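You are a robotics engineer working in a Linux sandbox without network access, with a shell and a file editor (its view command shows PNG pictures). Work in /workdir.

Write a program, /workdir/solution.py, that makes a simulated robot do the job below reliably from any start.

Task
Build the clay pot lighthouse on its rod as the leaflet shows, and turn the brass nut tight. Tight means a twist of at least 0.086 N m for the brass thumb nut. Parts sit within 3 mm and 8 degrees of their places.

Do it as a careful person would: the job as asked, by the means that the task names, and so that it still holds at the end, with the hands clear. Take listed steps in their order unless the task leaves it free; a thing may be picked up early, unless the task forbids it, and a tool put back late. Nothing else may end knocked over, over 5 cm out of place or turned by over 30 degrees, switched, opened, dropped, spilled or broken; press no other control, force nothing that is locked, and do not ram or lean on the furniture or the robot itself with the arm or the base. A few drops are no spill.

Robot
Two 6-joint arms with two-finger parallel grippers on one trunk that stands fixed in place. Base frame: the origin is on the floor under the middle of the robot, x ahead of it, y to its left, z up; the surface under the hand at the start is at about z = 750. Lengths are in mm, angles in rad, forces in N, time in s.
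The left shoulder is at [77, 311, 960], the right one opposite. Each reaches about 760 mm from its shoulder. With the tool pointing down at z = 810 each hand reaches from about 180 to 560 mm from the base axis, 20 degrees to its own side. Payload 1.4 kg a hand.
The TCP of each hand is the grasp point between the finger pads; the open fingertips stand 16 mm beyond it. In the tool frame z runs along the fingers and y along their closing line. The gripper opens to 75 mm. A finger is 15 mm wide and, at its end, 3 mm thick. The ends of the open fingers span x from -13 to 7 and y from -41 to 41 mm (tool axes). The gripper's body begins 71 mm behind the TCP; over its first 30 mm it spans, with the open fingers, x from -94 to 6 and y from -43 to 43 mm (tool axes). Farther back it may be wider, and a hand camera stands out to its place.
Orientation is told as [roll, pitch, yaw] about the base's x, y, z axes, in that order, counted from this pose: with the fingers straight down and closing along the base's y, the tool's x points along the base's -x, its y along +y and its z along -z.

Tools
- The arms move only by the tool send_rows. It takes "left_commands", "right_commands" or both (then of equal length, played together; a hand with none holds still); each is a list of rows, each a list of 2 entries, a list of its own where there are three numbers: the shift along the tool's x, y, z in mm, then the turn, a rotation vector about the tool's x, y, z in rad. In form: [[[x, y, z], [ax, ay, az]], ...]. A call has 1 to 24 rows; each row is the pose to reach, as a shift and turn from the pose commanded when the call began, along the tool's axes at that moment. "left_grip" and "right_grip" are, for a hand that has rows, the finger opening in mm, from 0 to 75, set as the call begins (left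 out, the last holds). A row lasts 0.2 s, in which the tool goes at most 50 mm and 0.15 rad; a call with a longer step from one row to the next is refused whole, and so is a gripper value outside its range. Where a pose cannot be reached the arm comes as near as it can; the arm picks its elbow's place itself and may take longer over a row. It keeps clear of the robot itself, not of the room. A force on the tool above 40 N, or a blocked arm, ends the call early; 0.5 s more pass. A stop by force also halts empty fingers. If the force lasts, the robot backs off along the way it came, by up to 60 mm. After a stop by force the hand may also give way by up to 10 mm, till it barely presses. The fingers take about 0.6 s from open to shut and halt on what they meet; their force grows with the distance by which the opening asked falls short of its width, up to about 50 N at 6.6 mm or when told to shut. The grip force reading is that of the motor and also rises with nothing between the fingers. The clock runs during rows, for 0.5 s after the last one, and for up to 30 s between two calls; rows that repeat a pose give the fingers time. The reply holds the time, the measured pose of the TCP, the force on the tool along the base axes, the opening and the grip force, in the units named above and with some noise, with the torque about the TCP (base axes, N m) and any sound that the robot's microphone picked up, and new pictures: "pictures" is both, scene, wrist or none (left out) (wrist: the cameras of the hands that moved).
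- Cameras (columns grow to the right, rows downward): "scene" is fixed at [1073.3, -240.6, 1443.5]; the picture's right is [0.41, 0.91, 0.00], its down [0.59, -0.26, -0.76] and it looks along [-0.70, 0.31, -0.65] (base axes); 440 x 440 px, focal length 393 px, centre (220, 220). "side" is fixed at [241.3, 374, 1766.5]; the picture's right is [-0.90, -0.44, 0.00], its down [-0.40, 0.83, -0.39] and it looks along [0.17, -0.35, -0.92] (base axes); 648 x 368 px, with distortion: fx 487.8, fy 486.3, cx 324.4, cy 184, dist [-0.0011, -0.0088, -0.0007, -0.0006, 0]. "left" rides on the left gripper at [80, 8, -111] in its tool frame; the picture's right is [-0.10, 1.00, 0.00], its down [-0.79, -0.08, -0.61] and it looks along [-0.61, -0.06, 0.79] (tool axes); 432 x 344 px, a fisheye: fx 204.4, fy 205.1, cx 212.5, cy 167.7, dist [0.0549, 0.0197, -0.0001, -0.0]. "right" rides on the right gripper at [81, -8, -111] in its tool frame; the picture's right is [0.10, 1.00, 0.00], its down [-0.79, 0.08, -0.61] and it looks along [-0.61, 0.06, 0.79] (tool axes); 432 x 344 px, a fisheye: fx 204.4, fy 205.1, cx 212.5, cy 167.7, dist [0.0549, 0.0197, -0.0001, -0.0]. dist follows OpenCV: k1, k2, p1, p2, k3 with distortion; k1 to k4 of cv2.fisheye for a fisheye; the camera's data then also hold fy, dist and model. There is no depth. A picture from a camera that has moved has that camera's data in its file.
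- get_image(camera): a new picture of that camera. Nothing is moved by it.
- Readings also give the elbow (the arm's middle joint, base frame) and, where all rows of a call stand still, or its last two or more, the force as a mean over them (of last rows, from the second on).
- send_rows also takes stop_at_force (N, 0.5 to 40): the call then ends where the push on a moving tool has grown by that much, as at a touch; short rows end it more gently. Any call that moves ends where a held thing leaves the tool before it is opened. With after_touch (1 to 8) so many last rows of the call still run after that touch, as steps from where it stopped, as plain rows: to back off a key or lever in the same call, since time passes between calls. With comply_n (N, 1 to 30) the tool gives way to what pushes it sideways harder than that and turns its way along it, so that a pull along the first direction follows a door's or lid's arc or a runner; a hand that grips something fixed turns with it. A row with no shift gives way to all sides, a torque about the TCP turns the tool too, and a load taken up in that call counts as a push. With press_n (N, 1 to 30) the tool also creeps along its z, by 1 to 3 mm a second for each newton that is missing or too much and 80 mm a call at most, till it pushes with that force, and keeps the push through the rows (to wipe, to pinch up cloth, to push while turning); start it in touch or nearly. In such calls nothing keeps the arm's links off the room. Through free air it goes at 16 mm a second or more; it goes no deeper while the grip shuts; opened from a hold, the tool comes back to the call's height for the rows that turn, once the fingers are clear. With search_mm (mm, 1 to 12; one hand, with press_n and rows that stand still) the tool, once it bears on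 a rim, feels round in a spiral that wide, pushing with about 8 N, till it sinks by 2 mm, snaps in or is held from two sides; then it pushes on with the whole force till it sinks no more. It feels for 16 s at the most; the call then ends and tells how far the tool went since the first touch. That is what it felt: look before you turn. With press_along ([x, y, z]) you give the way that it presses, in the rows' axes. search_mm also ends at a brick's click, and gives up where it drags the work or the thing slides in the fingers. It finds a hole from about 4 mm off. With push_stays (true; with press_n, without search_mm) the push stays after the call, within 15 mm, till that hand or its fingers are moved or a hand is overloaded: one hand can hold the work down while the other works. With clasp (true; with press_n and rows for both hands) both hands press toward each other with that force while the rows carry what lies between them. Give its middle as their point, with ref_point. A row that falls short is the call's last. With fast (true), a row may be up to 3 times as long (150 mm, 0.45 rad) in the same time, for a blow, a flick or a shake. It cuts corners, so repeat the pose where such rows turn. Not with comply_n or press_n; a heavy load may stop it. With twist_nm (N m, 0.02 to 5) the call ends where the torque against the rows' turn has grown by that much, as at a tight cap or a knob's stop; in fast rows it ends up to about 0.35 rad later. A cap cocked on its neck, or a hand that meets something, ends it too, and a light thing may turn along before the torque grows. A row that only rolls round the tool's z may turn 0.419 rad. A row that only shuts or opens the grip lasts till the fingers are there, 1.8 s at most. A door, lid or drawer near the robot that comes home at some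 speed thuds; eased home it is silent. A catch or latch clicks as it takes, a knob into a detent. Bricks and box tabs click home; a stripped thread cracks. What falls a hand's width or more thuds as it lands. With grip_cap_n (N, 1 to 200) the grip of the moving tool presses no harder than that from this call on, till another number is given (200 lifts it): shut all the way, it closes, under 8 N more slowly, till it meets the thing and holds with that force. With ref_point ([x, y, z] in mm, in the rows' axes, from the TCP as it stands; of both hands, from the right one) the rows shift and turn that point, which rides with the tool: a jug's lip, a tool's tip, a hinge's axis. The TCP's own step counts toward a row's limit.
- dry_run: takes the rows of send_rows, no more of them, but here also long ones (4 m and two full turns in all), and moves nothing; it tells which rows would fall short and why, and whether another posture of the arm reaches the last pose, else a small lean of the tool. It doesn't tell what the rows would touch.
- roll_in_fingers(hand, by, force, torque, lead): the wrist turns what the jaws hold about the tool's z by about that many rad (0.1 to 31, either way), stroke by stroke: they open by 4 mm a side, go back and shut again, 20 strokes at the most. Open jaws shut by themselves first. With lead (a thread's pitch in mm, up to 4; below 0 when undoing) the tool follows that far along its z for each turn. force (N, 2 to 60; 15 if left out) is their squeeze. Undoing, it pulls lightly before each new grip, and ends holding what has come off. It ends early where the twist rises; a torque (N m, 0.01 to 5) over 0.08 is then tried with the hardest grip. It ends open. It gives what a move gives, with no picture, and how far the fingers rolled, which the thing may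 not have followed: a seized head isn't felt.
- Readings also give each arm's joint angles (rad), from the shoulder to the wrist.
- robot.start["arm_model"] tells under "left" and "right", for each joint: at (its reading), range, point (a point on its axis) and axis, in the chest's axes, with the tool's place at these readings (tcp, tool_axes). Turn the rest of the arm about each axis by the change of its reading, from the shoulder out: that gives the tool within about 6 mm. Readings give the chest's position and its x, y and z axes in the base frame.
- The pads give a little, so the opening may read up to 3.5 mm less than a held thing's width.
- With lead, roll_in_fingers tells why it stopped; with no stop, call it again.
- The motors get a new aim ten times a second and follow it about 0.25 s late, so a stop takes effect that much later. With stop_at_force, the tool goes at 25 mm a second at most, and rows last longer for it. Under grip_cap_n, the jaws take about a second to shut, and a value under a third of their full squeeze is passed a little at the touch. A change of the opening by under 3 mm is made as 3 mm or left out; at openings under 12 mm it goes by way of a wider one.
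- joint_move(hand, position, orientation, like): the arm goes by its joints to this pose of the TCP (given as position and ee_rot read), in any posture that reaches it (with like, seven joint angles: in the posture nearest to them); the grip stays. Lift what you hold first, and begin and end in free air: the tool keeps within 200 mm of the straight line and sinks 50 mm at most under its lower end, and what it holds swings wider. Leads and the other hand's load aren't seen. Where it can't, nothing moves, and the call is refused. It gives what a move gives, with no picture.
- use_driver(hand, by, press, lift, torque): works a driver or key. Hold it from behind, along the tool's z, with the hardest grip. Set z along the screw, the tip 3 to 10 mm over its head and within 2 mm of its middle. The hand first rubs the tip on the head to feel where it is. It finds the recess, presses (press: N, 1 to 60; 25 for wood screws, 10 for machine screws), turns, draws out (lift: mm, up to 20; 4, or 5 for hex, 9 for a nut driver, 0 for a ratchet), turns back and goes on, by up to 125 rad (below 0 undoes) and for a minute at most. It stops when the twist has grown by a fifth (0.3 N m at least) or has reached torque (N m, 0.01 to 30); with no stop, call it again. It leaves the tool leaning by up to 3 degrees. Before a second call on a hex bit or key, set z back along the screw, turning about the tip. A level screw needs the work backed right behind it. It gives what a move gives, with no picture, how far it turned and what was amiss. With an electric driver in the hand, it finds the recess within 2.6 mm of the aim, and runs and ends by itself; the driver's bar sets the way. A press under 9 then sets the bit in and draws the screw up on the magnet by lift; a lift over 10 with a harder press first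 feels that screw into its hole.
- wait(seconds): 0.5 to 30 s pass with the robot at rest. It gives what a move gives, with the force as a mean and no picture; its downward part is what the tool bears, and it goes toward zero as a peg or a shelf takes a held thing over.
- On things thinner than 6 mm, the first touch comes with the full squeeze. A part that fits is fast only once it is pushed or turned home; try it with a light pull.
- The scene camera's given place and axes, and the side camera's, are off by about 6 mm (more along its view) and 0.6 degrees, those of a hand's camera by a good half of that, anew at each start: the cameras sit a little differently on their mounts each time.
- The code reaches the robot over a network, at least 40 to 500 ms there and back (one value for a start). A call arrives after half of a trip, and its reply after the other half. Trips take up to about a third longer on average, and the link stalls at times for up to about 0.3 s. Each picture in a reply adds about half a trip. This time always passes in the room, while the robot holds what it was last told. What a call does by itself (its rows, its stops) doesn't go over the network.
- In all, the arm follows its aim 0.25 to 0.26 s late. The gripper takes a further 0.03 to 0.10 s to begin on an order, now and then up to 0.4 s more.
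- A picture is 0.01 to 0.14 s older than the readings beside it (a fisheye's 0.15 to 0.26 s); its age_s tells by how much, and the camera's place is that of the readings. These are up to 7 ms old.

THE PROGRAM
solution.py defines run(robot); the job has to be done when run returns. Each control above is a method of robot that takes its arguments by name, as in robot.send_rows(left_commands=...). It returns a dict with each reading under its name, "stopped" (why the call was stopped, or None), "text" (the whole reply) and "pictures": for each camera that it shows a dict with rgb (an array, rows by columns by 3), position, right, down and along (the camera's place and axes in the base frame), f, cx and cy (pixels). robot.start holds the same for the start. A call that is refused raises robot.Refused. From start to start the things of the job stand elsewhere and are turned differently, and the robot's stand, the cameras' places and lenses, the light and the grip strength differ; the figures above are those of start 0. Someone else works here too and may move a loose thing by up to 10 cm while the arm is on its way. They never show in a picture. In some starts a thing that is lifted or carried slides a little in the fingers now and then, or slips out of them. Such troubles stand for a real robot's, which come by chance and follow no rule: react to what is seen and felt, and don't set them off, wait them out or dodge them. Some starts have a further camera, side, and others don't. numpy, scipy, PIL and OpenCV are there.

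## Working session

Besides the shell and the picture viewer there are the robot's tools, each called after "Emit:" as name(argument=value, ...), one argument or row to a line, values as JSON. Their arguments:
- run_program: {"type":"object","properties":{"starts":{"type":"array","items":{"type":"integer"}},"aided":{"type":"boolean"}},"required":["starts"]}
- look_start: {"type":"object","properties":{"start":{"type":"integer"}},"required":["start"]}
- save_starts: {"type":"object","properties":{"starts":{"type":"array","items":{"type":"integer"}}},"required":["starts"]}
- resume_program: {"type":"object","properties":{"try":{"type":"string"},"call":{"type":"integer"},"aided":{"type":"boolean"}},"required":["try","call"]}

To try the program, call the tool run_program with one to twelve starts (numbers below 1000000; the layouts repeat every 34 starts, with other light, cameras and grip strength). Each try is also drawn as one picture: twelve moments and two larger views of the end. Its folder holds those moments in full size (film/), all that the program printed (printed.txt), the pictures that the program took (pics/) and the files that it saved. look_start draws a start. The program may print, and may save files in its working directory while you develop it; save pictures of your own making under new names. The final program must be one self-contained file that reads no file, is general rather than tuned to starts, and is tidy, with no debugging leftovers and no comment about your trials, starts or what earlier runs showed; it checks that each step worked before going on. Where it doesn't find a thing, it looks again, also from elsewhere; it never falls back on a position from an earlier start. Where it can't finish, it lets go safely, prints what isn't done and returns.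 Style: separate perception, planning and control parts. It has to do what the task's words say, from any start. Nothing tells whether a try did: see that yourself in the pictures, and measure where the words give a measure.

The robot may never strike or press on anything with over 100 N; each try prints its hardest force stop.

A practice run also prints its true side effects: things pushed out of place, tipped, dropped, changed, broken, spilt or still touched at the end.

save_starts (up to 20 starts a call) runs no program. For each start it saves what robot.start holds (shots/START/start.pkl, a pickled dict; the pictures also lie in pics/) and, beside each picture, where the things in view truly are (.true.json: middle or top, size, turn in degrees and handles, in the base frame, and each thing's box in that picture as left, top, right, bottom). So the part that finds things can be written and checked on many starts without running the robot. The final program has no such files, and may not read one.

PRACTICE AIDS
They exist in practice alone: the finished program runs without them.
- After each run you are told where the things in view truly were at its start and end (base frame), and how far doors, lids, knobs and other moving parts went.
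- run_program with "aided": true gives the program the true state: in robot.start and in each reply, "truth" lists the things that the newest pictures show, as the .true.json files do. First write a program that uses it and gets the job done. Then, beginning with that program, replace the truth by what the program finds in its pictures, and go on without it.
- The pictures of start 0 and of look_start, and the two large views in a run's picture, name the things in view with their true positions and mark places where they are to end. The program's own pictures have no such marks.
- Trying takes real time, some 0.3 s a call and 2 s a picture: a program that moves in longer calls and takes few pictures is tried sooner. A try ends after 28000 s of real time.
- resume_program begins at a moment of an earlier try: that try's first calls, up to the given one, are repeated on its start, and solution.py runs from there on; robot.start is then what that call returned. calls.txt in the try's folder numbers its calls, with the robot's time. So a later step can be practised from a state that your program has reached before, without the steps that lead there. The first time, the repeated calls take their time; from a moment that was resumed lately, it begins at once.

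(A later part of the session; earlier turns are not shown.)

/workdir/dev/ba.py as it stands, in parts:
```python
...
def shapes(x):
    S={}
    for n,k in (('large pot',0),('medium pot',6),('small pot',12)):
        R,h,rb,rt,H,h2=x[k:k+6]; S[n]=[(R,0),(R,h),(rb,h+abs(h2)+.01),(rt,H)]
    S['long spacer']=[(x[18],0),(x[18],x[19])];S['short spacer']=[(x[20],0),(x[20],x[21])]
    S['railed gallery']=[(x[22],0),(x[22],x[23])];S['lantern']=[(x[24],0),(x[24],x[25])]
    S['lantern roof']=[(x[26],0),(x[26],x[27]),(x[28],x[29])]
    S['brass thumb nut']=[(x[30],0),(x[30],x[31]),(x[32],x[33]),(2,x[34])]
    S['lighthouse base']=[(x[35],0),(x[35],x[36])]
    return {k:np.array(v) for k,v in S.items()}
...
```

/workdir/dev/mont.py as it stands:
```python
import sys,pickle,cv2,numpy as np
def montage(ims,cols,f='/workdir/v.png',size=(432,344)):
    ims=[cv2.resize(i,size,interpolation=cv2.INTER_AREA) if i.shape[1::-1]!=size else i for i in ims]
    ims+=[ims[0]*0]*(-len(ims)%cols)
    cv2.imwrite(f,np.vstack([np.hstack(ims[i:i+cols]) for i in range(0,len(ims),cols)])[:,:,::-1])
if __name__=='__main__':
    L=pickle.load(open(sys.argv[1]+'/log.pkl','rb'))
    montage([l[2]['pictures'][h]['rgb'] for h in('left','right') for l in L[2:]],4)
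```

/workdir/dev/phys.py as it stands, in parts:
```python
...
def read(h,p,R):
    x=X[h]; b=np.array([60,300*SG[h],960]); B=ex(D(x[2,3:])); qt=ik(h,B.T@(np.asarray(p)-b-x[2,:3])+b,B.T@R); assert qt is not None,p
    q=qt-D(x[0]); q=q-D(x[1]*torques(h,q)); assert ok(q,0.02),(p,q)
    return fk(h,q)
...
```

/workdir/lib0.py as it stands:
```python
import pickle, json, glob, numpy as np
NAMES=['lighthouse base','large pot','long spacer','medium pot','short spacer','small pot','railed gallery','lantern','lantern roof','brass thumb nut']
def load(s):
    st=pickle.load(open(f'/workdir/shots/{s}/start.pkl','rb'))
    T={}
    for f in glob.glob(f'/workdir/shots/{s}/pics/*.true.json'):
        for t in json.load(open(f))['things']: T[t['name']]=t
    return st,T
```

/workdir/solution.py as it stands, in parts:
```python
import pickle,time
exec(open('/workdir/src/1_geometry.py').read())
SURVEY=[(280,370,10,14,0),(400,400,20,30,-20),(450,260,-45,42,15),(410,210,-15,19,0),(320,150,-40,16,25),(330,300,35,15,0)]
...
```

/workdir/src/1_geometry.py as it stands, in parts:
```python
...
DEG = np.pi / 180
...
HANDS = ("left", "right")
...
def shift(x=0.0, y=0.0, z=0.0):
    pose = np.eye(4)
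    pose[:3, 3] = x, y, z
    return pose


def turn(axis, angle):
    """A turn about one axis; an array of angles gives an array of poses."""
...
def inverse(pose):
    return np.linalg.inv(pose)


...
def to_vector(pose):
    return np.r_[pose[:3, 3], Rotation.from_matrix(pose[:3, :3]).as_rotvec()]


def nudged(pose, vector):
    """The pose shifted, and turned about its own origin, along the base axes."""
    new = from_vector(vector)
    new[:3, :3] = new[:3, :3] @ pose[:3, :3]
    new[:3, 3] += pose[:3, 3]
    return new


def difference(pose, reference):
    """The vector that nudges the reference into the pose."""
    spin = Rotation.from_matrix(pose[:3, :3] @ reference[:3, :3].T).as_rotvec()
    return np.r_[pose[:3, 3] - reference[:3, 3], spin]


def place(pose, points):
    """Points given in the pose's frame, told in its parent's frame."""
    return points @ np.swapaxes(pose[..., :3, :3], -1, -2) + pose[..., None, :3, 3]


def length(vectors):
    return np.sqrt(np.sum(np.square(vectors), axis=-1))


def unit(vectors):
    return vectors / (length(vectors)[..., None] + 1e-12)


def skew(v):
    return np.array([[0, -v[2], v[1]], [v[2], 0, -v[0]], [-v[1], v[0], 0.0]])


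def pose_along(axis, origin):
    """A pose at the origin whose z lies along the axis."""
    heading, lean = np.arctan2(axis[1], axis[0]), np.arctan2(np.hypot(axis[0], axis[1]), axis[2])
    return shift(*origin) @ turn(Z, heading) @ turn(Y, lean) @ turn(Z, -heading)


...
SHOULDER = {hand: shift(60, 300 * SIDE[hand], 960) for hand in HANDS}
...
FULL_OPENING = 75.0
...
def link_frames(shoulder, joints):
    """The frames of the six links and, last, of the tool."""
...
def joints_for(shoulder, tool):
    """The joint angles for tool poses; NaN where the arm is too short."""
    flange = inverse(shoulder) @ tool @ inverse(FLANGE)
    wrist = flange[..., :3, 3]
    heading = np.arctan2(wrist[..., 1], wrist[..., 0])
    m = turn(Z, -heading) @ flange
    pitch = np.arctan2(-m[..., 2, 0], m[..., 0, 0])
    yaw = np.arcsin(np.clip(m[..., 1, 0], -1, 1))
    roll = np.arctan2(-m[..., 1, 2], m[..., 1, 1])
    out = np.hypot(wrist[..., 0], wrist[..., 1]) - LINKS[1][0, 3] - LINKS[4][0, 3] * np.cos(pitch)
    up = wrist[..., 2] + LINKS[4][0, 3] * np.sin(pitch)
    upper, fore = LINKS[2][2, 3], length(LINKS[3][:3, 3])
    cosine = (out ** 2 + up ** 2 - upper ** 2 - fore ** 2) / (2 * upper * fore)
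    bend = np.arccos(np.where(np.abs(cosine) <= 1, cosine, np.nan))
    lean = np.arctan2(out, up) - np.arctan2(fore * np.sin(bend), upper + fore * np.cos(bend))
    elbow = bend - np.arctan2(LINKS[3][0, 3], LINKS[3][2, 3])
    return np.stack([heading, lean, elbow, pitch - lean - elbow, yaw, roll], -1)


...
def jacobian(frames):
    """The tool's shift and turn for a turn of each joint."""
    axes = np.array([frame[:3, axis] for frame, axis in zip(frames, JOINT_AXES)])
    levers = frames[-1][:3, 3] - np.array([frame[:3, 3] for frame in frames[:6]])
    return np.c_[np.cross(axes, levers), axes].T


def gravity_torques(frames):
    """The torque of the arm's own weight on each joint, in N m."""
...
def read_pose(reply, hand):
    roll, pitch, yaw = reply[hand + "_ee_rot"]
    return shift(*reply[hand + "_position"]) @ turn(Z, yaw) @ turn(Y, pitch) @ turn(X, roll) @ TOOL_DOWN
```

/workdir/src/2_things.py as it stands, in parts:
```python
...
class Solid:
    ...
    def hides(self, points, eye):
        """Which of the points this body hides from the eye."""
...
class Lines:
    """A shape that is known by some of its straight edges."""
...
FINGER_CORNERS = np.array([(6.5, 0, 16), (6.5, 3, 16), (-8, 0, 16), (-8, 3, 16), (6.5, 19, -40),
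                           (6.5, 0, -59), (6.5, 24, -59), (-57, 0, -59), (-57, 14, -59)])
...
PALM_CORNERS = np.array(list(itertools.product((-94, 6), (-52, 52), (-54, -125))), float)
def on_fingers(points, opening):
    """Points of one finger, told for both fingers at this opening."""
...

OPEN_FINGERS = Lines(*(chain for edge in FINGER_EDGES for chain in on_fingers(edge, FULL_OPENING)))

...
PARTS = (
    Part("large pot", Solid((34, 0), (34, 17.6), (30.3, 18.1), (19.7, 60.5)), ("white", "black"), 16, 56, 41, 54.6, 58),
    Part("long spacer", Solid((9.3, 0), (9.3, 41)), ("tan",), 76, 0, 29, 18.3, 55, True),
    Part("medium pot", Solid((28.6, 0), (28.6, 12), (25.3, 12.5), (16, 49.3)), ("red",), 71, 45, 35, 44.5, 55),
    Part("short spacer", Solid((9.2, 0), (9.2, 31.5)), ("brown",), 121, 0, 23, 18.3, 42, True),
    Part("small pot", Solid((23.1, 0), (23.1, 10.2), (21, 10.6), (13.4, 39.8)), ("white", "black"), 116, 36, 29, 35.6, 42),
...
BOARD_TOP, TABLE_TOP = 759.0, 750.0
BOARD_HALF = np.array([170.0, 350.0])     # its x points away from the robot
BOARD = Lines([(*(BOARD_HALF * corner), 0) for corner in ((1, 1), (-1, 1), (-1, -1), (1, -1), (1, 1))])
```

View /workdir/v.png

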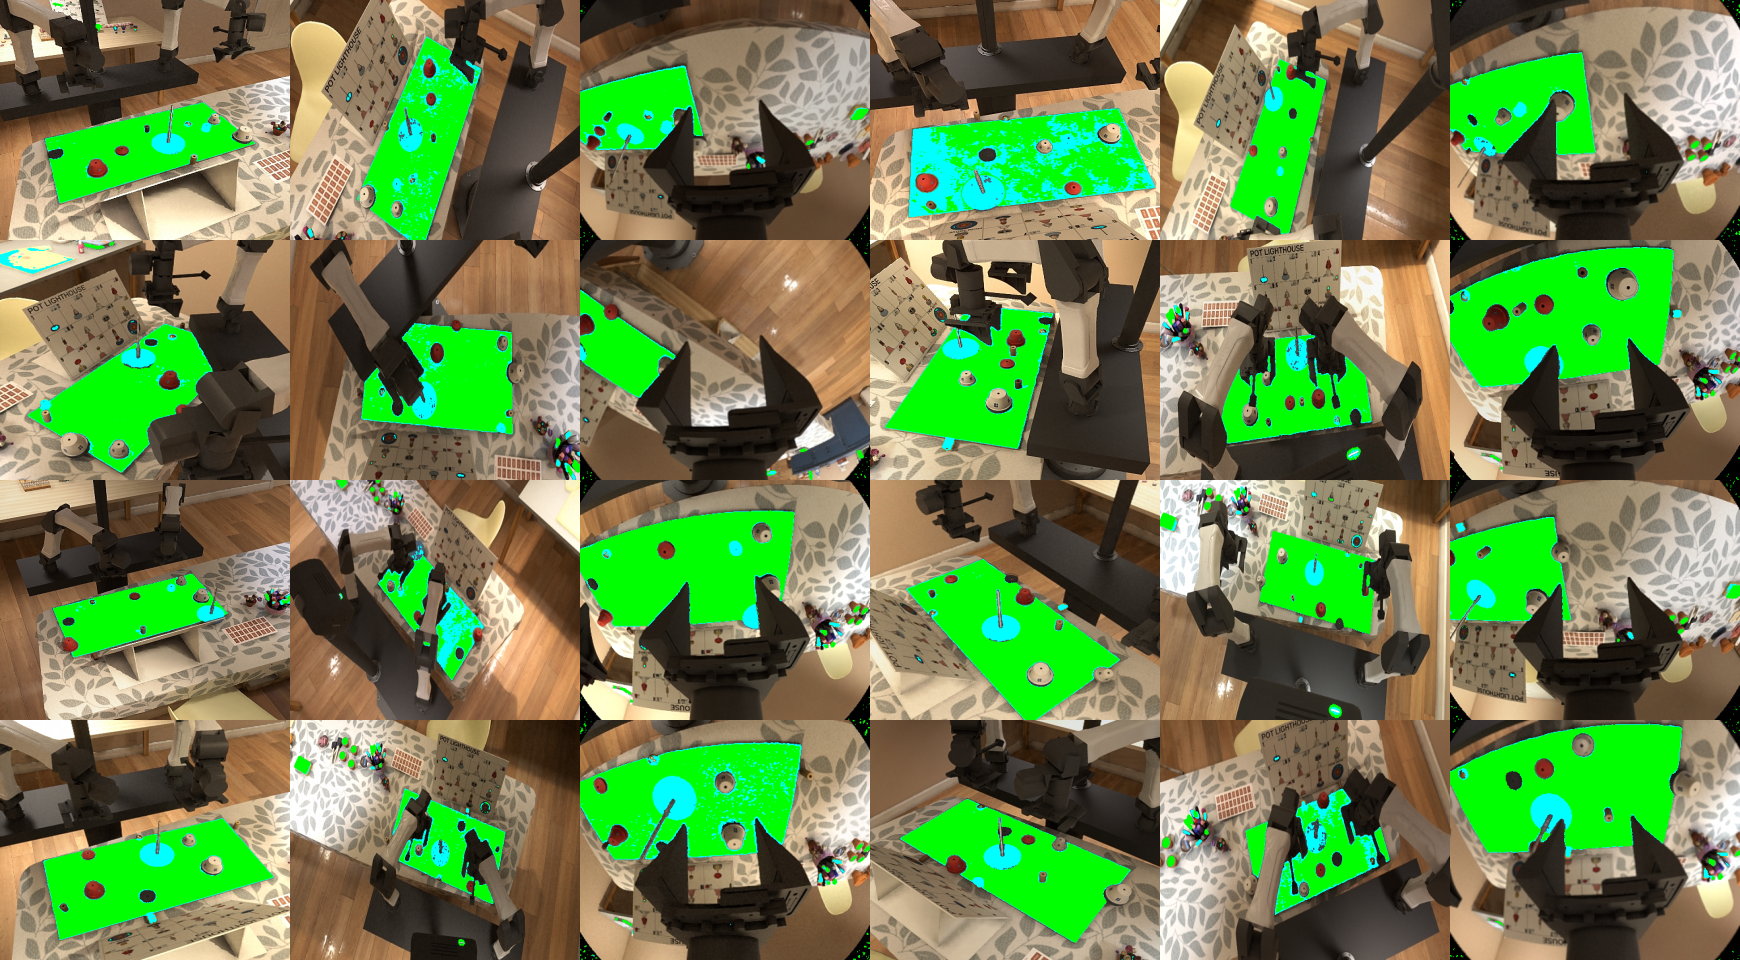

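```bash
cd /workdir; python3 - <<'E'
s=open('src/1_geometry.py').read()
s=s.replace("np.arccos(np.where(np.abs(cosine) <= 1, cosine, np.nan))","np.arccos(np.where(np.abs(cosine) < 1.005, np.clip(cosine, -1, 1), np.nan))")
s=s.replace('''def skew(v):
    return np.array([[0, -v[2], v[1]], [v[2], 0, -v[0]], [-v[1], v[0], 0.0]])
''','''def carried(source, target):
    """The matrix that tells a nudge of one pose as the nudge of another fixed to it."""
    x, y, z = target[:3, 3] - source[:3, 3]
    matrix = np.eye(6)
    matrix[:3, 3:] = (0, z, -y), (-z, 0, x), (y, -x, 0)
    return matrix
''')
s+='''

def picture_pose(picture):
    pose = shift(*picture["position"])
    u, _, v = np.linalg.svd(np.c_[picture["right"], picture["down"], picture["along"]])
    pose[:3, :3] = u @ v
    return pose
'''
open('src/1_geometry.py','w').write(s)
s=open('src/2_things.py').read()
s=s.replace('''OPEN_FINGERS = Lines(''','''def arm_balls(frames):
    """Centres and radii of balls that cover an arm from its elbow to the palm and camera."""
    centres = [place(frames[link], np.array(points, float)) for link, points, _ in ARM_BALLS]
    return np.concatenate(centres, -2), np.concatenate([[r] * len(points) for _, points, r in ARM_BALLS])


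ARM_BALLS = (
    (1, [(0, 0, z) for z in (90, 150, 210, 264)], 46),
    (2, [(30, 0, 55), (80, 0, 60), (130, 0, 60), (180, 0, 60), (245, 0, 60)], 42),
    (3, [(40, 0, 20), (74, 0, 25), (74, 0, -10)], 42),
    (6, [(-44, 0, -110), (-44, 0, -140)], 38),
    (6, [(x, y, -83) for x in (-72, -44, -16) for y in (-29, 0, 29)], 24),
    (6, [(10, 0, -135), (40, 0, -133), (65, 0, -128)], 14),
    (6, [(82, y, -119) for y in (-12, 12)], 17),
)
OPEN_FINGERS = Lines(''')
open('src/2_things.py','w').write(s)
E
cat > src/3_world.py <<'E'


# =============================================================================
# Perception
# =============================================================================

def spread(shifts, turns):
    """Standard deviations of a pose, from mm and degrees."""
    return np.r_[np.broadcast_to(shifts, 3), np.broadcast_to(turns, 3) * DEG]


ARM_MEAN = np.r_[np.zeros(12), np.array([0, 0.05, 0.1, 0.65, 1.7, 0]) * DEG]
ARM_SPREAD = np.r_[spread(9, 1.1), np.array([0.6, 0.6, 0.7, 3, 3, 3, 0, 0.04, 0.07, 0.35, 0.8, 0]) * DEG]
WOBBLE_SPREAD, WOBBLE_RANGE = spread(0.8, 0.2), 150.0
MOUNT_SPREAD, FIXED_CAMERA_SPREAD = spread(2.6, 0.3), spread(7, 0.6)
RESTING_SPREAD = spread((1, 1, 0.3), (0.1, 0.1, 0))


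class World:
    """The poses of all things and the errors of the robot, as one Kalman filter.

    An arm's error is a nudge of its shoulder, an offset and a sag for each joint,
    and a wobble of the tool that is drawn anew as the arm travels. Cameras and
    bodies are nudges of an anchor pose, which is fixed in the room or to a parent.
    """

    def __init__(self, start):
        self.slots, self.state, self.cov = {}, np.zeros(0), np.zeros((0, 0))
        self.anchor, self.parent, self.shape = {}, {}, {}
        self.reading = {hand: read_pose(start, hand) for hand in HANDS}
        self.opening = dict.fromkeys(HANDS, FULL_OPENING)
        for hand in HANDS:
            self._restart(hand + " arm", ARM_SPREAD, ARM_MEAN)
            self._restart(hand + " wobble", WOBBLE_SPREAD)
            self.put(hand + " fingers", self.pose(hand), np.zeros(6), hand, OPEN_FINGERS)
        for camera, picture in start["pictures"].items():
            if camera in HANDS:
                mount = inverse(self.reading[camera]) @ picture_pose(picture)
                self.put(camera + " camera", self.pose(camera) @ mount, MOUNT_SPREAD, camera)
            else:
                self.put(camera + " camera", picture_pose(picture), FIXED_CAMERA_SPREAD)

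    def _restart(self, name, deviations, mean=0.0):
        if name not in self.slots:
            self.slots[name] = slice(len(self.state), len(self.state) + len(deviations))
            self.state, self.cov = (np.pad(a, (0, len(deviations))) for a in (self.state, self.cov))
        slot = self.slots[name]
        self.state[slot] = mean
        self.cov[slot, :] = self.cov[:, slot] = 0
        self.cov[slot, slot] = np.diag(np.square(deviations))

    def put(self, name, pose, deviations, parent=None, shape=None):
        """Start a thing afresh at this pose; the deviations lie along its parent's axes."""
        self.anchor[name] = pose if parent is None else inverse(self.pose(parent)) @ pose
        self.parent[name] = parent
        self._restart(name, deviations)
        if shape is not None:
            self.shape[name] = shape

    def forget(self, name):
        self.shape.pop(name, None)

    def loosen(self, name, deviations):
        slot = self.slots[name]
        self.cov[slot, slot] += np.diag(np.square(deviations))

    def set_reading(self, hand, reading):
        step = difference(reading, self.reading[hand])
        kept = np.exp(-max(length(step[:3]) + 200 * length(step[3:]) - 0.6, 0) / WOBBLE_RANGE)
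        slot = self.slots[hand + " wobble"]
        self.state[slot] *= kept
        self.cov[slot, :] *= kept
        self.cov[:, slot] *= kept
        self.loosen(hand + " wobble", np.sqrt(1 - kept ** 2) * WOBBLE_SPREAD)
        self.reading[hand] = reading

    def joints(self, hand):
        return joints_for(SHOULDER[hand], self.reading[hand])

    def _arm_errors(self, hand, joints):
        errors = self.state[self.slots[hand + " arm"]]
        torques = gravity_torques(link_frames(SHOULDER[hand], joints))
        return nudged(SHOULDER[hand], errors[:6]), errors[6:12] + errors[12:] * torques, torques

    def links(self, hand, joints):
        """Where the links truly are when the joints read so."""
        shoulder, offsets, _ = self._arm_errors(hand, joints)
        return link_frames(shoulder, joints + offsets)

    def solve(self, hand, tool):
        """The joint readings at which the tool truly has these poses."""
        shoulder = self._arm_errors(hand, np.zeros(6))[0]
        true = joints_for(shoulder, tool)
        joints = true - self._arm_errors(hand, true)[1]
        return true - self._arm_errors(hand, joints)[1]

    def pose(self, name):
        if name in HANDS:
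            return nudged(self.links(name, self.joints(name))[-1], self.state[self.slots[name + " wobble"]])
        pose = nudged(self.anchor[name], self.state[self.slots[name]])
        return pose if self.parent[name] is None else self.pose(self.parent[name]) @ pose

    def locate(self, name):
        """A thing's pose, and the nudge that a change of the state gives it."""
        gain = np.zeros((6, len(self.state)))
        if name in HANDS:
            joints = self.joints(name)
            shoulder, offsets, torques = self._arm_errors(name, joints)
            frames = link_frames(shoulder, joints + offsets)
            by_joint = jacobian(frames)
            gain[:, self.slots[name + " arm"]] = np.c_[carried(shoulder, frames[-1]), by_joint, by_joint * torques]
            gain[:, self.slots[name + " wobble"]] = np.eye(6)
            return nudged(frames[-1], self.state[self.slots[name + " wobble"]]), gain
        parent, parent_gain = (np.eye(4), gain) if self.parent[name] is None else self.locate(self.parent[name])
        pose = parent @ nudged(self.anchor[name], self.state[self.slots[name]])
        gain = carried(parent, pose) @ parent_gain
        gain[:, self.slots[name]] = np.kron(np.eye(2), parent[:3, :3])
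        return pose, gain

    def between(self, name, reference):
        """Both poses, and the nudge of the first against the second for a change of the state."""
        (pose, gain), (base, base_gain) = self.locate(name), self.locate(reference)
        return pose, base, gain - carried(base, pose) @ base_gain

    def doubt(self, name, reference):
        """The covariance of one thing's pose against another's."""
        gain = self.between(name, reference)[2]
        return gain @ self.cov @ gain.T

    def update(self, name, camera, first_guess, measure, windows):
        """Fit a body to a picture; measure(body, camera, window) gives information and pull."""
        prior = self.state.copy()
        floor = np.diag(np.square(np.repeat([0.2, 0.25 / self.shape[name].extent], 3)))
        gain = self.between(name, camera)[2]
        cross = self.cov @ gain.T
        self.state = prior + cross @ np.linalg.solve(gain @ cross + 1e-6 * floor, first_guess)
        for window in windows:
            pose, eye, gain = self.between(name, camera)
            information, pull, fit = measure(pose, eye, window)
            cross = self.cov @ gain.T
            blend = np.linalg.inv(np.eye(6) + information @ (gain @ cross + floor))
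            self.state = prior + cross @ blend @ (pull + information @ gain @ (self.state - prior))
        cov = self.cov - cross @ blend @ information @ cross.T
        fitted, self.state = self.state, prior
        return fit, fitted, (cov + cov.T) / 2
E
cat > src/4_view.py <<'E'


# Colours as log(red / green), log(blue / green) and log(green), less those of the board.
PALETTE = {}


class View:
    """One picture with its camera model, and what can be measured in it."""

    def __init__(self, camera, picture, world, board_tones):
        self.camera, self.picture = camera + " camera", picture
        self.hand = camera if camera in HANDS else None
        if self.hand:
            world.set_reading(camera, picture_pose(picture) @ inverse(world.anchor[self.camera]))
        self.readings, self.openings = dict(world.reading), dict(world.opening)
        self.pose = world.pose(self.camera)
        self.image = cv2.GaussianBlur(picture["rgb"].astype(np.float32), (0, 0), 0.6)
        red, green, blue = np.moveaxis(np.log(self.image + 8), 2, 0)
        self.tones = np.dstack([red - green, blue - green, green])
        self.greenness = self.image @ np.float32([-0.7, 1, -0.3])
        self.on_board = (0.7 * red + 0.3 * blue < green - 0.1) & (blue < green - 0.1) & (red < green + 0.03)
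        if self.on_board.sum() > 2500 or camera not in board_tones:
            board_tones[camera] = np.median(self.tones[self.on_board], 0) if self.on_board.any() else np.zeros(3)
        self.tones -= board_tones[camera].astype(np.float32)
        across, down = (cv2.Sobel(self.image, -1, *order) / 8 for order in ((1, 0), (0, 1)))
        tensor = np.dstack([(across * across).sum(2), (across * down).sum(2), (down * down).sum(2)])
        self.tensor = cv2.GaussianBlur(tensor, (0, 0), 0.8)
        self.likeness_maps = {}
        self.mask_robot(world)

    def project(self, points, eye=None):
        eye = self.pose if eye is None else eye
        seen = (points - eye[:3, 3]) @ eye[:3, :3]
        off_axis, k = np.hypot(seen[..., 0], seen[..., 1]) + 1e-9, self.picture.get("dist")
        if self.picture.get("model") == "fisheye":
            angle = np.arctan2(off_axis, seen[..., 2])
            flat = seen[..., :2] * (angle * np.polyval([*k[::-1], 1], angle ** 2) / off_axis)[..., None]
        else:
            flat = seen[..., :2] / np.maximum(seen[..., 2:], 1)
            if k is not None:
                square = np.minimum(np.sum(flat ** 2, -1, keepdims=True), 1.5)
                skewed = 2 * flat * (flat @ [k[3], k[2]])[..., None] + square * [k[3], k[2]]
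                flat = flat * np.polyval([k[4], k[1], k[0], 1], square) + skewed
        focal = self.picture["f"], self.picture.get("fy", self.picture["f"])
        return flat * focal + (self.picture["cx"], self.picture["cy"])

    @staticmethod
    def sample(image, pixels, way=cv2.INTER_LINEAR):
        grid = pixels.reshape(len(pixels), -1, 2).astype(np.float32)
        return cv2.remap(image, grid, None, way).reshape(pixels.shape[:-1] + image.shape[2:])

    def mask_robot(self, world):
        """Note for each pixel how far it sees before the robot is in the way."""
        rows, columns = self.image.shape[:2]
        self.free = np.zeros((rows, columns), np.float32)
        self.free[4:-4, 4:-4] = np.inf
        for hand in HANDS:
            frames = world.links(hand, joints_for(SHOULDER[hand], self.readings[hand]))
            hulls = [place(frames[-1], corners) for corners in on_fingers(FINGER_CORNERS, self.openings[hand])]
            if hand == self.hand:
                own = world.pose(hand) @ inverse(frames[-1])
                for hull in hulls + [place(frames[-1], PALM_CORNERS)]:
                    self._cover(self.project(place(own, hull)), 0)
                continue
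            for hull in hulls:
                self._cover(self.project(hull), length(hull.mean(0) - self.pose[:3, 3]) - 25)
            ring = turn(Z, np.arange(10) * np.pi / 5)[:, :3, 0]
            for centre, radius in zip(*arm_balls(frames)):
                way = centre - self.pose[:3, 3]
                if way @ self.pose[:3, 2] > 0.2 * length(way):
                    self._cover(self.project(place(pose_along(way, centre), radius * ring)), length(way))
        if self.hand:
            v, u = np.mgrid[:rows, :columns]
            self.free[np.hypot(u - columns / 2, v - rows / 2) > 0.54 * columns] = 0

    def _cover(self, pixels, distance):
        patch = np.zeros(self.free.shape, np.uint8)
        hull = cv2.convexHull(np.clip(pixels, -2000, 2000).round().astype(np.int32))
        cv2.polylines(cv2.fillConvexPoly(patch, hull, 1), [hull], True, 1, 2)
        self.free[(patch > 0) & (self.free > distance)] = distance

    def shows(self, points, blockers=(), eye=None):
        """Which points are in the picture and hidden neither by the robot nor by the blockers."""
        centre = (self.pose if eye is None else eye)[:3, 3]
        if not len(points):
            return np.zeros(0, bool)
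        seen = self.sample(self.free, self.project(points, eye), cv2.INTER_NEAREST) > length(points - centre)
        for shape, pose in blockers:
            way, middle = unit(points - centre), place(pose, shape.middle)[0] - centre
            near = seen & (length(np.cross(way, middle)) < shape.extent)
            if near.any():
                back = inverse(pose)
                seen[near] = ~shape.hides(place(back, points[near]), place(back, centre)[0])
        return seen

    def pixel_size(self, shape, pose):
        return length(place(pose, shape.middle)[0] - self.pose[:3, 3]) / self.picture["f"]

    def outline(self, shape, pose, blockers=(), eye=None):
        """The visible edge points of a body and their tangents, in its own frame."""
        centre = (self.pose if eye is None else eye)[:3, 3]
        points, tangents = shape.outline(place(inverse(pose), centre)[0], 2.5 * self.pixel_size(shape, pose))
        seen = self.shows(place(pose, points), blockers, eye)
        return points[seen], tangents[seen]

    def skin(self, shape, pose, blockers=()):
        """The visible points on a body's faces, and the share of the faces that they stand for."""
        points = place(pose, shape.skin(place(inverse(pose), self.pose[:3, 3])[0]))
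        seen = self.shows(points, blockers)
        return points[seen], seen.mean() if len(seen) else 0.0

    def linearise(self, points, pose, eye=None):
        """The pixels of points, and their change with a nudge of the body that bears them."""
        pixels = self.project(points[:, None] + np.vstack([np.zeros(3), 0.1 * np.eye(3)]), eye)
        by_shift = np.swapaxes(pixels[:, 1:] - pixels[:, :1], 1, 2) / 0.1
        return pixels[:, 0], np.concatenate([by_shift, np.cross((points - pose[:3, 3])[:, None], by_shift)], 2)

    def edge_lines(self, outline, pose, eye=None):
        """Pixels, their change with a nudge, and outward normals of an outline."""
        pixels, change = self.linearise(place(pose, outline[0]), pose, eye)
        along = unit(np.einsum("nij,nj->ni", change[..., :3], outline[1] @ pose[:3, :3].T))
        normals = np.c_[-along[:, 1], along[:, 0]]
        return pixels, change, normals

    def seek_edges(self, pixels, normals, window, board):
        """How far along each normal the nearest good edge lies, and how sure it is."""
        steps = np.arange(-window - 1, window + 1.01, 0.5)
        line = pixels[:, None] + normals[:, None] * steps[:, None]
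        beside = normals[:, None, ::-1] * (1, -1)
        image = self.greenness[..., None] if board else self.image
        profile = sum(self.sample(image, line + k * beside, cv2.INTER_CUBIC) for k in (-1, 0, 0, 1)) / 4
        if board:
            profile = cv2.GaussianBlur(profile, (0, 1), max(window / 5, 0.1))
            slope = 2 * max(window / 8, 1) * (profile[:, :-2] - profile[:, 2:])
        else:
            slope = length(profile[:, 2:] - profile[:, :-2])
        before, here, after = slope[:, :-2], slope[:, 1:-1], slope[:, 2:]
        merit = np.minimum(here, 25) * np.exp(-(steps[2:-2] / window) ** 2) * ((here >= before) & (here > after))
        best = np.arange(len(pixels)), merit.argmax(1)
        bend = np.minimum(before[best] - 2 * here[best] + after[best], -1e-6)
        offset = steps[2:-2][best[1]] + np.clip(0.25 * (before[best] - after[best]) / bend, -0.5, 0.5)
        return offset, np.clip((here[best] - 2.5) / 8, 0, 1) * (merit[best] > 0)

    def measure(self, shape, outline, pose, eye, window):
        """What the edges tell about a nudge of the body: information, pull and the share that fits."""
        pixels, change, normals = self.edge_lines(outline, pose, eye)
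        centre = self.project(place(pose, shape.middle), eye)
        normals *= np.where(np.sum(normals * (pixels - centre), 1) < 0, -1, 1)[:, None]
        offset, sure = self.seek_edges(pixels, normals, window, shape is BOARD)
        # The last three unknowns are a shift and a swelling of the outline that no pose explains.
        rows = np.c_[np.einsum("ni,nij->nj", normals, change), normals, np.ones(len(pixels))]
        slack = np.diag(np.r_[np.zeros(6), 1 / np.square([0.15, 0.15, 0.25])])
        noise = max(0.5, window / 4)
        weights = sure / (1 + (offset / (0.4 * window)) ** 2) ** 2 / noise ** 2
        full, pull = rows.T @ (rows * weights[:, None]) + slack, rows.T @ (weights * offset)
        fold = full[:6, 6:] @ np.linalg.inv(full[6:, 6:])
        fit = np.mean(np.minimum(2 * sure, 1) * np.exp(-(offset / 0.9) ** 2))
        return full[:6, :6] - fold @ full[6:, :6], pull[:6] - fold @ pull[6:], fit

    def likeness(self, colours):
        """For each pixel, how likely it shows one of these colours."""
        if colours not in self.likeness_maps:
            self.likeness_maps[colours] = np.max([self._colour_match(name) for name in colours], 0)
        return self.likeness_maps[colours]

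    def _colour_match(self, name):
        return np.ones(self.free.shape, np.float32)

    def edge_support(self, pixels, normals):
        """The mean strength of edges that run as expected, for each placing (second axis) of an outline."""
        uu, uv, vv = np.moveaxis(self.sample(self.tensor, pixels), -1, 0)
        a, b = normals[:, :1], normals[:, 1:]
        return np.mean(np.maximum(2 * (uu * a * a + 2 * uv * a * b + vv * b * b) - uu - vv, 0) / (uu + vv + 12), 0)
E
cat > src/5_perceive.py <<'E'


BASE = "base"
COLOURS = {BASE: ("blue",), **{part.name: part.colours for part in PARTS}}


class Perception:
    """Finds the things in pictures and keeps the world up to date."""

    def __init__(self, start):
        self.world = World(start)
        self.board_tones = {}

    def view(self, camera, picture):
        return View(camera, picture, self.world, self.board_tones)

    def blockers(self, but=None):
        world = self.world
        return [(shape, world.pose(name)) for name, shape in world.shape.items()
                if name != but and isinstance(shape, Solid)]

    def find_board(self, views):
        """Lay the board's outline over the green that the pictures show at its height."""
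        cell = 8.0
        grid = np.stack(np.meshgrid(np.arange(0, 1000, cell), np.arange(-800, 800, cell), [BOARD_TOP]), -1)[:, :, 0]
        green = np.any([view.sample(view.on_board.astype(np.float32), view.project(grid)) > 0.5 for view in views], 0)
        points, best = grid[green], (0, None)
        for heading in np.arange(-90, 90, 1.5) * DEG:
            local = place(turn(Z, -heading), points)[:, :2]
            edges = np.arange(-1300, 1300, cell)
            counts = np.histogram2d(*local.T, (edges, edges))[0]
            covered = cv2.boxFilter(counts, -1, tuple(int(2 * half / cell) | 1 for half in BOARD_HALF[::-1]),
                                    normalize=False, borderType=cv2.BORDER_CONSTANT)
            if covered.max() > best[0]:
                centre = edges[0] + cell * (np.argwhere(covered > 0.995 * covered.max()).mean(0) + 0.5)
                best = covered.max(), turn(Z, heading) @ shift(*centre, BOARD_TOP)
        if best[0] * cell ** 2 < np.prod(BOARD_HALF):
            return False
        self.world.put("board", best[1], spread((25, 25, 0), (0, 0, 3)), shape=BOARD)
        return True

    def _fit(self, view, name, windows, first_guess=np.zeros(6), least_fit=0.3, outline=None):
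        """Fit a body's edges to the picture, and take the result in if enough of them are there."""
        world, shape, blockers = self.world, self.world.shape[name], self.blockers(name)

        def measure(pose, eye, window):
            edges = outline or view.outline(shape, pose, blockers, eye)
            if len(edges[0]) < 8:
                return np.zeros((6, 6)), np.zeros(6), 0.0
            return view.measure(shape, edges, pose, eye, window)

        fit, state, cov = world.update(name, view.camera, first_guess, measure, windows)
        if fit >= least_fit:
            world.state, world.cov = state, cov
            view.pose = world.pose(view.camera)
        return fit

    def fit_fingers(self, view):
        """Learn where the camera sits from the outline of its own open fingers."""
        outline = OPEN_FINGERS.outline(None, 3.0)
        fit = self._fit(view, view.hand + " fingers", (10, 7, 5, 3, 2, 2), least_fit=0.6, outline=outline)
        view.mask_robot(self.world)
        return fit

    def fit_board(self, view):
        world = self.world
        view.pose = world.pose(view.camera)
        pose = world.pose("board")
        outline = view.outline(BOARD, pose)
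        if len(outline[0]) < 20:
            return 0.0
        change = view.edge_lines(outline, pose)[1]
        doubt = np.sqrt(np.einsum("nij,jk,nik->n", change, world.doubt("board", view.camera), change).max())
        windows = [w for w in (48, 32, 22, 15, 10, 7, 5, 3) if w < 2.5 * doubt] + [3, 2, 2]
        return self._fit(view, "board", windows, least_fit=0.4)
E
cat > dev/lib.py <<'E'
import sys,glob,pickle,time,os; os.environ['OMP_NUM_THREADS']='1'; os.environ['OPENBLAS_NUM_THREADS']='1'
sys.path.insert(0,'/workdir'); sys.path.insert(0,'/workdir/dev')
src=''.join(open(f).read() for f in sorted(glob.glob('/workdir/src/*.py'))); open('/tmp/sol_%d.py'%os.getpid(),'w').write(src)
exec(compile(src,'/tmp/sol_%d.py'%os.getpid(),'exec'))
from lib0 import load
from mont import montage
np.set_printoptions(precision=2,suppress=True,linewidth=200)
def draw(per,v,names=None,z=1):
    im=cv2.resize(v.picture['rgb'],None,fx=z,fy=z,interpolation=cv2.INTER_CUBIC); w=per.world
    for n,sh in w.shape.items():
        if 'fingers' in n or names and n not in names: continue
        p=w.pose(n); o=v.outline(sh,p,per.blockers(n))
        if len(o[0]):
            for u in v.project(place(p,o[0])):
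                u=((u+.5)*z).astype(int); im[u[1],u[0]]=(255,0,255)
    return im
E
cat > dev/t_board.py <<'E'
exec(open('/workdir/dev/lib.py').read())
M=pickle.load(open('/workdir/dev/mounts.pkl','rb')); t0=time.time()
for s in range(0,40):
    st,T=load(s); per=Perception(st); w=per.world
    V={c:per.view(c,p) for c,p in st['pictures'].items()}
    ok=per.find_board([v for v in V.values() if not v.hand]); b0=to_vector(w.pose('board'))
    ff=[per.fit_fingers(V[h]) for h in HANDS]
    fb=[per.fit_board(V[c]) for c in('scene','side','left','right') if c in V]
    t=T['green project board']; b=to_vector(w.pose('board')); e=lambda b:np.r_[b[:2]-t['centre'][:2],(np.degrees(b[5])-t['yaw'])%180-90]
    dm=max(np.abs(w.state[w.slots[h+' camera']][:3]-M[2*s+i,:3]).max() for i,h in enumerate(HANDS))
    if min(ff)<.8 or min(fb)<.6 or dm>1.5 or np.abs(e(b)).max()>14: print(s,e(b0).round(),e(b).round(),np.array(ff),np.array(fb),round(dm,1))
print(time.time()-t0)
E
python3 dev/t_board.py
```

```text
1 [  5. -24.   0.] [ 4. -6.  0.] [0.98 0.92] [0.89 0.56 0.81 0.75] 1.4
3 [ 9. -7.  1.] [7. 1. 0.] [0.62 0.97] [0.92 0.93 0.84 0.86] 10.7
5 [ 2.  4. -0.] [ 2.  1. -0.] [0.47 0.91] [0.95 0.85 0.7  0.81] 4.1
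6 [15. -1.  2.] [ 2.  0. -0.] [0.94 0.94] [0.58 0.72 0.89 0.79] 0.4
9 [7. 4. 0.] [ 4.  1. -0.] [0.49 0.9 ] [0.89 0.84 0.73 0.88] 3.3
10 [-4.  4. -2.] [-3. -4. -0.] [0.91 0.94] [0.84 0.8  0.89 0.66] 2.2
12 [11.  0. -1.] [ 5.  2. -0.] [0.75 0.95] [0.81 0.75 0.77 0.79] 1.3Traceback (most recent call last):
  File "/workdir/dev/t_board.py", line 9, in <module>
    t=T['green project board']; b=to_vector(w.pose('board')); e=lambda b:np.r_[b[:2]-t['centre'][:2],(np.degrees(b[5])-t['yaw'])%180-90]
      ~^^^^^^^^^^^^^^^^^^^^^^^
KeyError: 'green project board'
```

```bash
cd /workdir; python3 - <<'E'
s=open('src/5_perceive.py').read()
a=s.index("    def fit_fingers"); b=s.index("    def fit_board")
s=s[:a]+'''    def fit_fingers(self, hand, pictures):
        """Learn where a hand's camera sits from its open fingers, which stay sharp in the mean picture."""
        view = self.view(hand, {**pictures[-1], "rgb": np.mean([picture["rgb"] for picture in pictures], 0)})
        return self._fit(view, hand + " fingers", (12, 9, 7, 5, 3, 2, 2), least_fit=0.6,
                         outline=OPEN_FINGERS.outline(None, 3.0))

'''+s[b:]
s=s.replace('''    def fit_board(self, view):
        world = self.world
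        view.pose = world.pose(view.camera)
''','''    def revisit(self, view):
        """Put the world back to the readings at which the picture was taken."""
        if view.hand:
            self.world.set_reading(view.hand, view.readings[view.hand])
        view.pose = self.world.pose(view.camera)

    def fit_board(self, view):
        world = self.world
''')
open('src/5_perceive.py','w').write(s)
E
cat >> dev/lib.py <<'E'
def survey_log(d):
    L=pickle.load(open(d+'/log.pkl','rb')); st=L[0][2]; per=Perception(st); w=per.world; T={}
    for l in L:
        for t in l[2].get('truth',[]): T[t['name']]=t
    V=[per.view(c,p) for c,p in st['pictures'].items()]; V.sort(key=lambda v:v.hand is not None)
    per.find_board([v for v in V if not v.hand])
    ff=[per.fit_fingers(h,[l[2]['pictures'][h] for l in L if h in l[2].get('pictures',{})]) for h in HANDS]
    for l in L[1:]:
        if 'left_position' in l[2]:
            for h in HANDS: w.set_reading(h,read_pose(l[2],h))
        V+=[per.view(c,p) for c,p in l[2].get('pictures',{}).items()]
    return per,V,T,ff
def truth_pose(t,sh): return shift(*t['centre'][:2],t['foot_top_z'][0])
E
cat > dev/t_cal.py <<'E'
exec(open('/workdir/dev/lib.py').read())
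M=pickle.load(open('/workdir/dev/mounts.pkl','rb'))
for s in (2,6,13,17):
    t0=time.time(); per,V,T,ff=survey_log(f'runs/021_start{s}'); w=per.world; t1=time.time()
    print(s,np.array(ff),[w.state[w.slots[h+' camera']][:3]-M[2*s+i,:3] for i,h in enumerate(HANDS)])
    f=[]
    for v in V: per.revisit(v); f.append(per.fit_board(v))
    print(np.array(f),round(t1-t0,1),round(time.time()-t1,1),[np.degrees(w.state[w.slots[h+' arm']][6:12]).round(1) for h in HANDS])
    if s==6:
        off=np.r_[w.pose('board')[:2,3]-T['green project board']['centre'][:2],0]
        for p in PARTS: w.put(p.name,shift(*off)@truth_pose(T[p.name],0),RESTING_SPREAD,shape=p.shape)
        w.put(BASE,shift(*off)@truth_pose(T['lighthouse base'],0),RESTING_SPREAD,shape=STAND)
        montage([draw(per,v,z=1)[:230] for v in V if v.hand][:12],4,size=(432,230))
E
python3 dev/t_cal.py
```

```text
2 [0.96 0.98] [array([-0.25, -0.51,  0.05]), array([-0.26,  0.02,  0.11])]
[0.85 0.82 0.86 0.84 0.87 0.77 0.86 0.97 0.98 0.8  0.77 0.78 0.87 0.86 0.86 0.86 0.86 0.8 ] 0.6 0.2 [array([ 0.1, -0.1, -0.1, -0.4, -1. ,  0.1]), array([ 0.2, -0.3, -0.4, -2.5, -1. , -1. ])]
6 [0.94 0.97] [array([ 0.21, -0.15, -0.37]), array([-0.01,  0.16,  0.17])]
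[0.58 0.72 0.77 0.88 0.78 0.73 0.65 0.77 0.46 0.69 0.71 0.72 0.76 0.82 0.74 0.56 0.79 0.67] 0.6 0.2 [array([ 0.1,  0. , -0.1,  1.3, -1.4,  0.7]), array([-0.1, -0.1,  0.1, -0.1,  1. , -1.8])]
13 [0.96 0.95] [array([-0.22, -0.1 , -0.33]), array([ 0.19,  0.25, -0.56])]
[0.85 0.85 0.81 0.9  0.85 0.87 0.85 0.93 0.89 0.78 0.79 0.78 0.89 0.86 0.81 0.91 0.81 0.83] 0.5 0.2 [array([ 0.1, -0.1,  0. ,  1.8,  1. , -2.6]), array([ 0.1,  0.4, -0.1,  0.5, -1. , -5.4])]
17 [0.96 0.91] [array([ 0.02, -0.16,  0.4 ]), array([ 0.46,  2.47, -0.38])]
[0.89 0.88 0.8  0.81 0.83 0.78 0.88 0.9  0.77 0.8  0.73 0.79 0.73 0.89 0.82 0.79 0.85 0.8 ] 0.5 0.2 [array([ 0.1,  0.2, -0.2, -0.2, -1.7,  0.7]), array([ 0.1,  0.1,  0.1,  0.2, -1.4,  3. ])]
```

View /workdir/v.png

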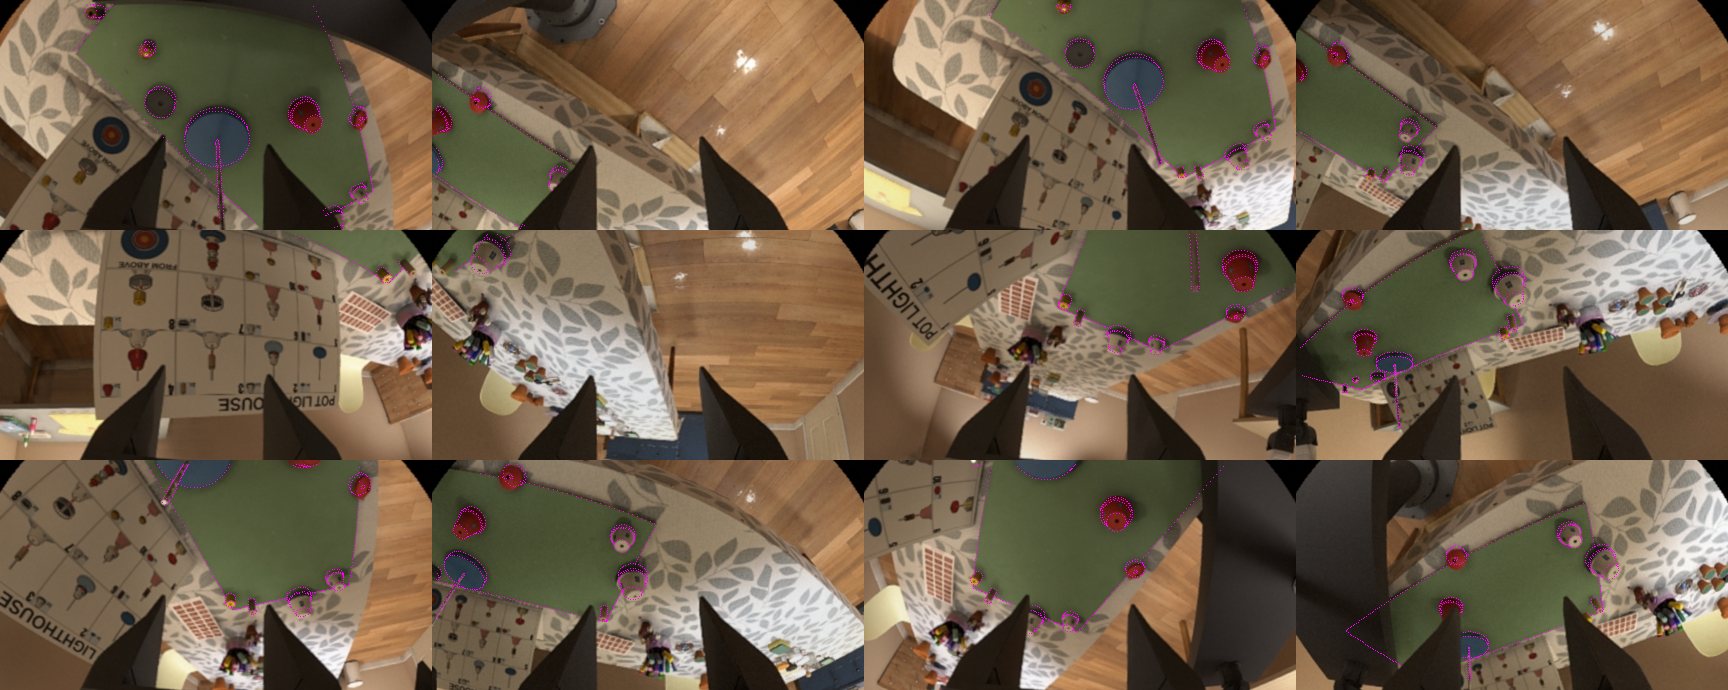

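```bash
cd /workdir; cat > dev/t_col.py <<'E'
exec(open('/workdir/dev/lib.py').read())
C={p.name:[] for p in PARTS}; C[BASE]=[]; C['bg']=[]; C['board']=[]
def go(per,V,T):
    w=per.world; t=T.get('green project board')
    if not t: return
    w.put('board',shift(*t['centre'][:2],759)@turn(Z,(t['yaw']+90)*DEG),spread((1,1,0),(0,0,.2)),shape=BOARD)
    for p in PARTS:
        if p.name in T and not T[p.name]['tilt']: w.put(p.name,truth_pose(T[p.name],0),RESTING_SPREAD,shape=p.shape)
    w.put(BASE,truth_pose(T['lighthouse base'],0),RESTING_SPREAD,shape=DISC)
    for v in V:
        per.revisit(v)
        if per.fit_board(v)<.7: continue
        for n in C:
            if n in w.shape and n!='board' and per._fit(v,n,(3,2,2),least_fit=.5)>.5:
                P,sh=v.skin(w.shape[n],w.pose(n),per.blockers(n))
                if sh>.8: C[n].append(v.sample(v.tones,v.project(P)))
        R=np.random.uniform(-1,1,(150,3))*[260,440,0]; P=place(w.pose('board'),R); ok=v.shows(P,per.blockers()); on=(np.abs(R[:,:2])<BOARD_HALF).all(1)
        t=v.sample(v.tones,v.project(P)); C['bg'].append(t[ok&~on]); C['board'].append(t[ok&on])
for s in range(40):
    st,T=load(s); per=Perception(st); go(per,sorted([per.view(c,p) for c,p in st['pictures'].items()],key=lambda v:v.hand is not None),T)
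for s in (2,6,13,17): go(*survey_log(f'runs/021_start{s}')[:3])
pickle.dump(C,open('dev/col.pkl','wb'))
ims=[]
for n,c in C.items():
    c=np.vstack(c); print(n,len(c),*np.percentile(c,[10,50,90],axis=0).T)
    im=np.full((200,400,3),255,np.uint8)
    for k,(y,lo,hi) in enumerate([(1,-1.6,1.2),(2,-2,1.2)]):
        H=np.histogram2d(c[:,y],c[:,0],(50,50),((lo,hi),(-.6,1.9)))[0][::-1]; H=255-np.clip(np.log1p(H)/np.log1p(H.max())*255,0,255)
        im[:,200*k:200*k+200]=cv2.resize(H,(200,200),interpolation=0)[...,None]
        for a in (0,.5,1,1.5): im[:,200*k+int((a+.6)*80)]=(255,150,150)
        for a in np.arange(-1.5,1.1,.5): im[int((hi-a)/(hi-lo)*200),200*k:200*k+200]=(255,0,0) if a==0 else (255,200,200)
    cv2.putText(im,n,(5,15),0,.5,(0,0,255)); ims.append(im)
montage(ims,4,size=(400,200))
E
time python3 dev/t_col.py
```

```text
large pot 1511 [0.13 0.21 0.25] [0.07 0.13 0.21] [-1.18 -0.13  0.36]
long spacer 4200 [0.22 0.29 0.35] [-0.18 -0.03  0.06] [-0.57  0.01  0.31]
medium pot 2454 [0.93 1.17 1.3 ] [-0.09  0.05  0.16] [-1.51 -1.17 -0.8 ]
short spacer 3370 [0.21 0.36 0.47] [-0.25 -0.05  0.09] [-1.18 -0.63 -0.26]
small pot 2271 [0.16 0.21 0.24] [0.06 0.13 0.2 ] [-0.41 -0.09  0.25]
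railed gallery 5451 [0.06 0.17 0.21] [0.07 0.22 0.29] [-1.06 -0.8  -0.39]
lantern 3925 [0.24 0.33 0.38] [-1.16 -0.71 -0.38] [-0.55  0.24  0.44]
lantern roof 4275 [0.85 1.12 1.21] [0.   0.13 0.19] [-1.   -0.8  -0.63]
brass thumb nut 4023 [0.2  0.38 0.47] [-0.91 -0.56 -0.23] [-0.72 -0.3   0.12]
base 5020 [-0.2  -0.15 -0.06] [0.39 0.54 0.58] [-0.44 -0.22 -0.06]
bg 10057 [0.17 0.21 0.39] [0.04 0.2  0.25] [-0.46  0.2   0.53]
board 11838 [-0.02  0.    0.03] [-0.02 -0.    0.04] [-0.16  0.    0.17]
real	0m23.314s
user	0m22.254s
sys	0m0.720s
```

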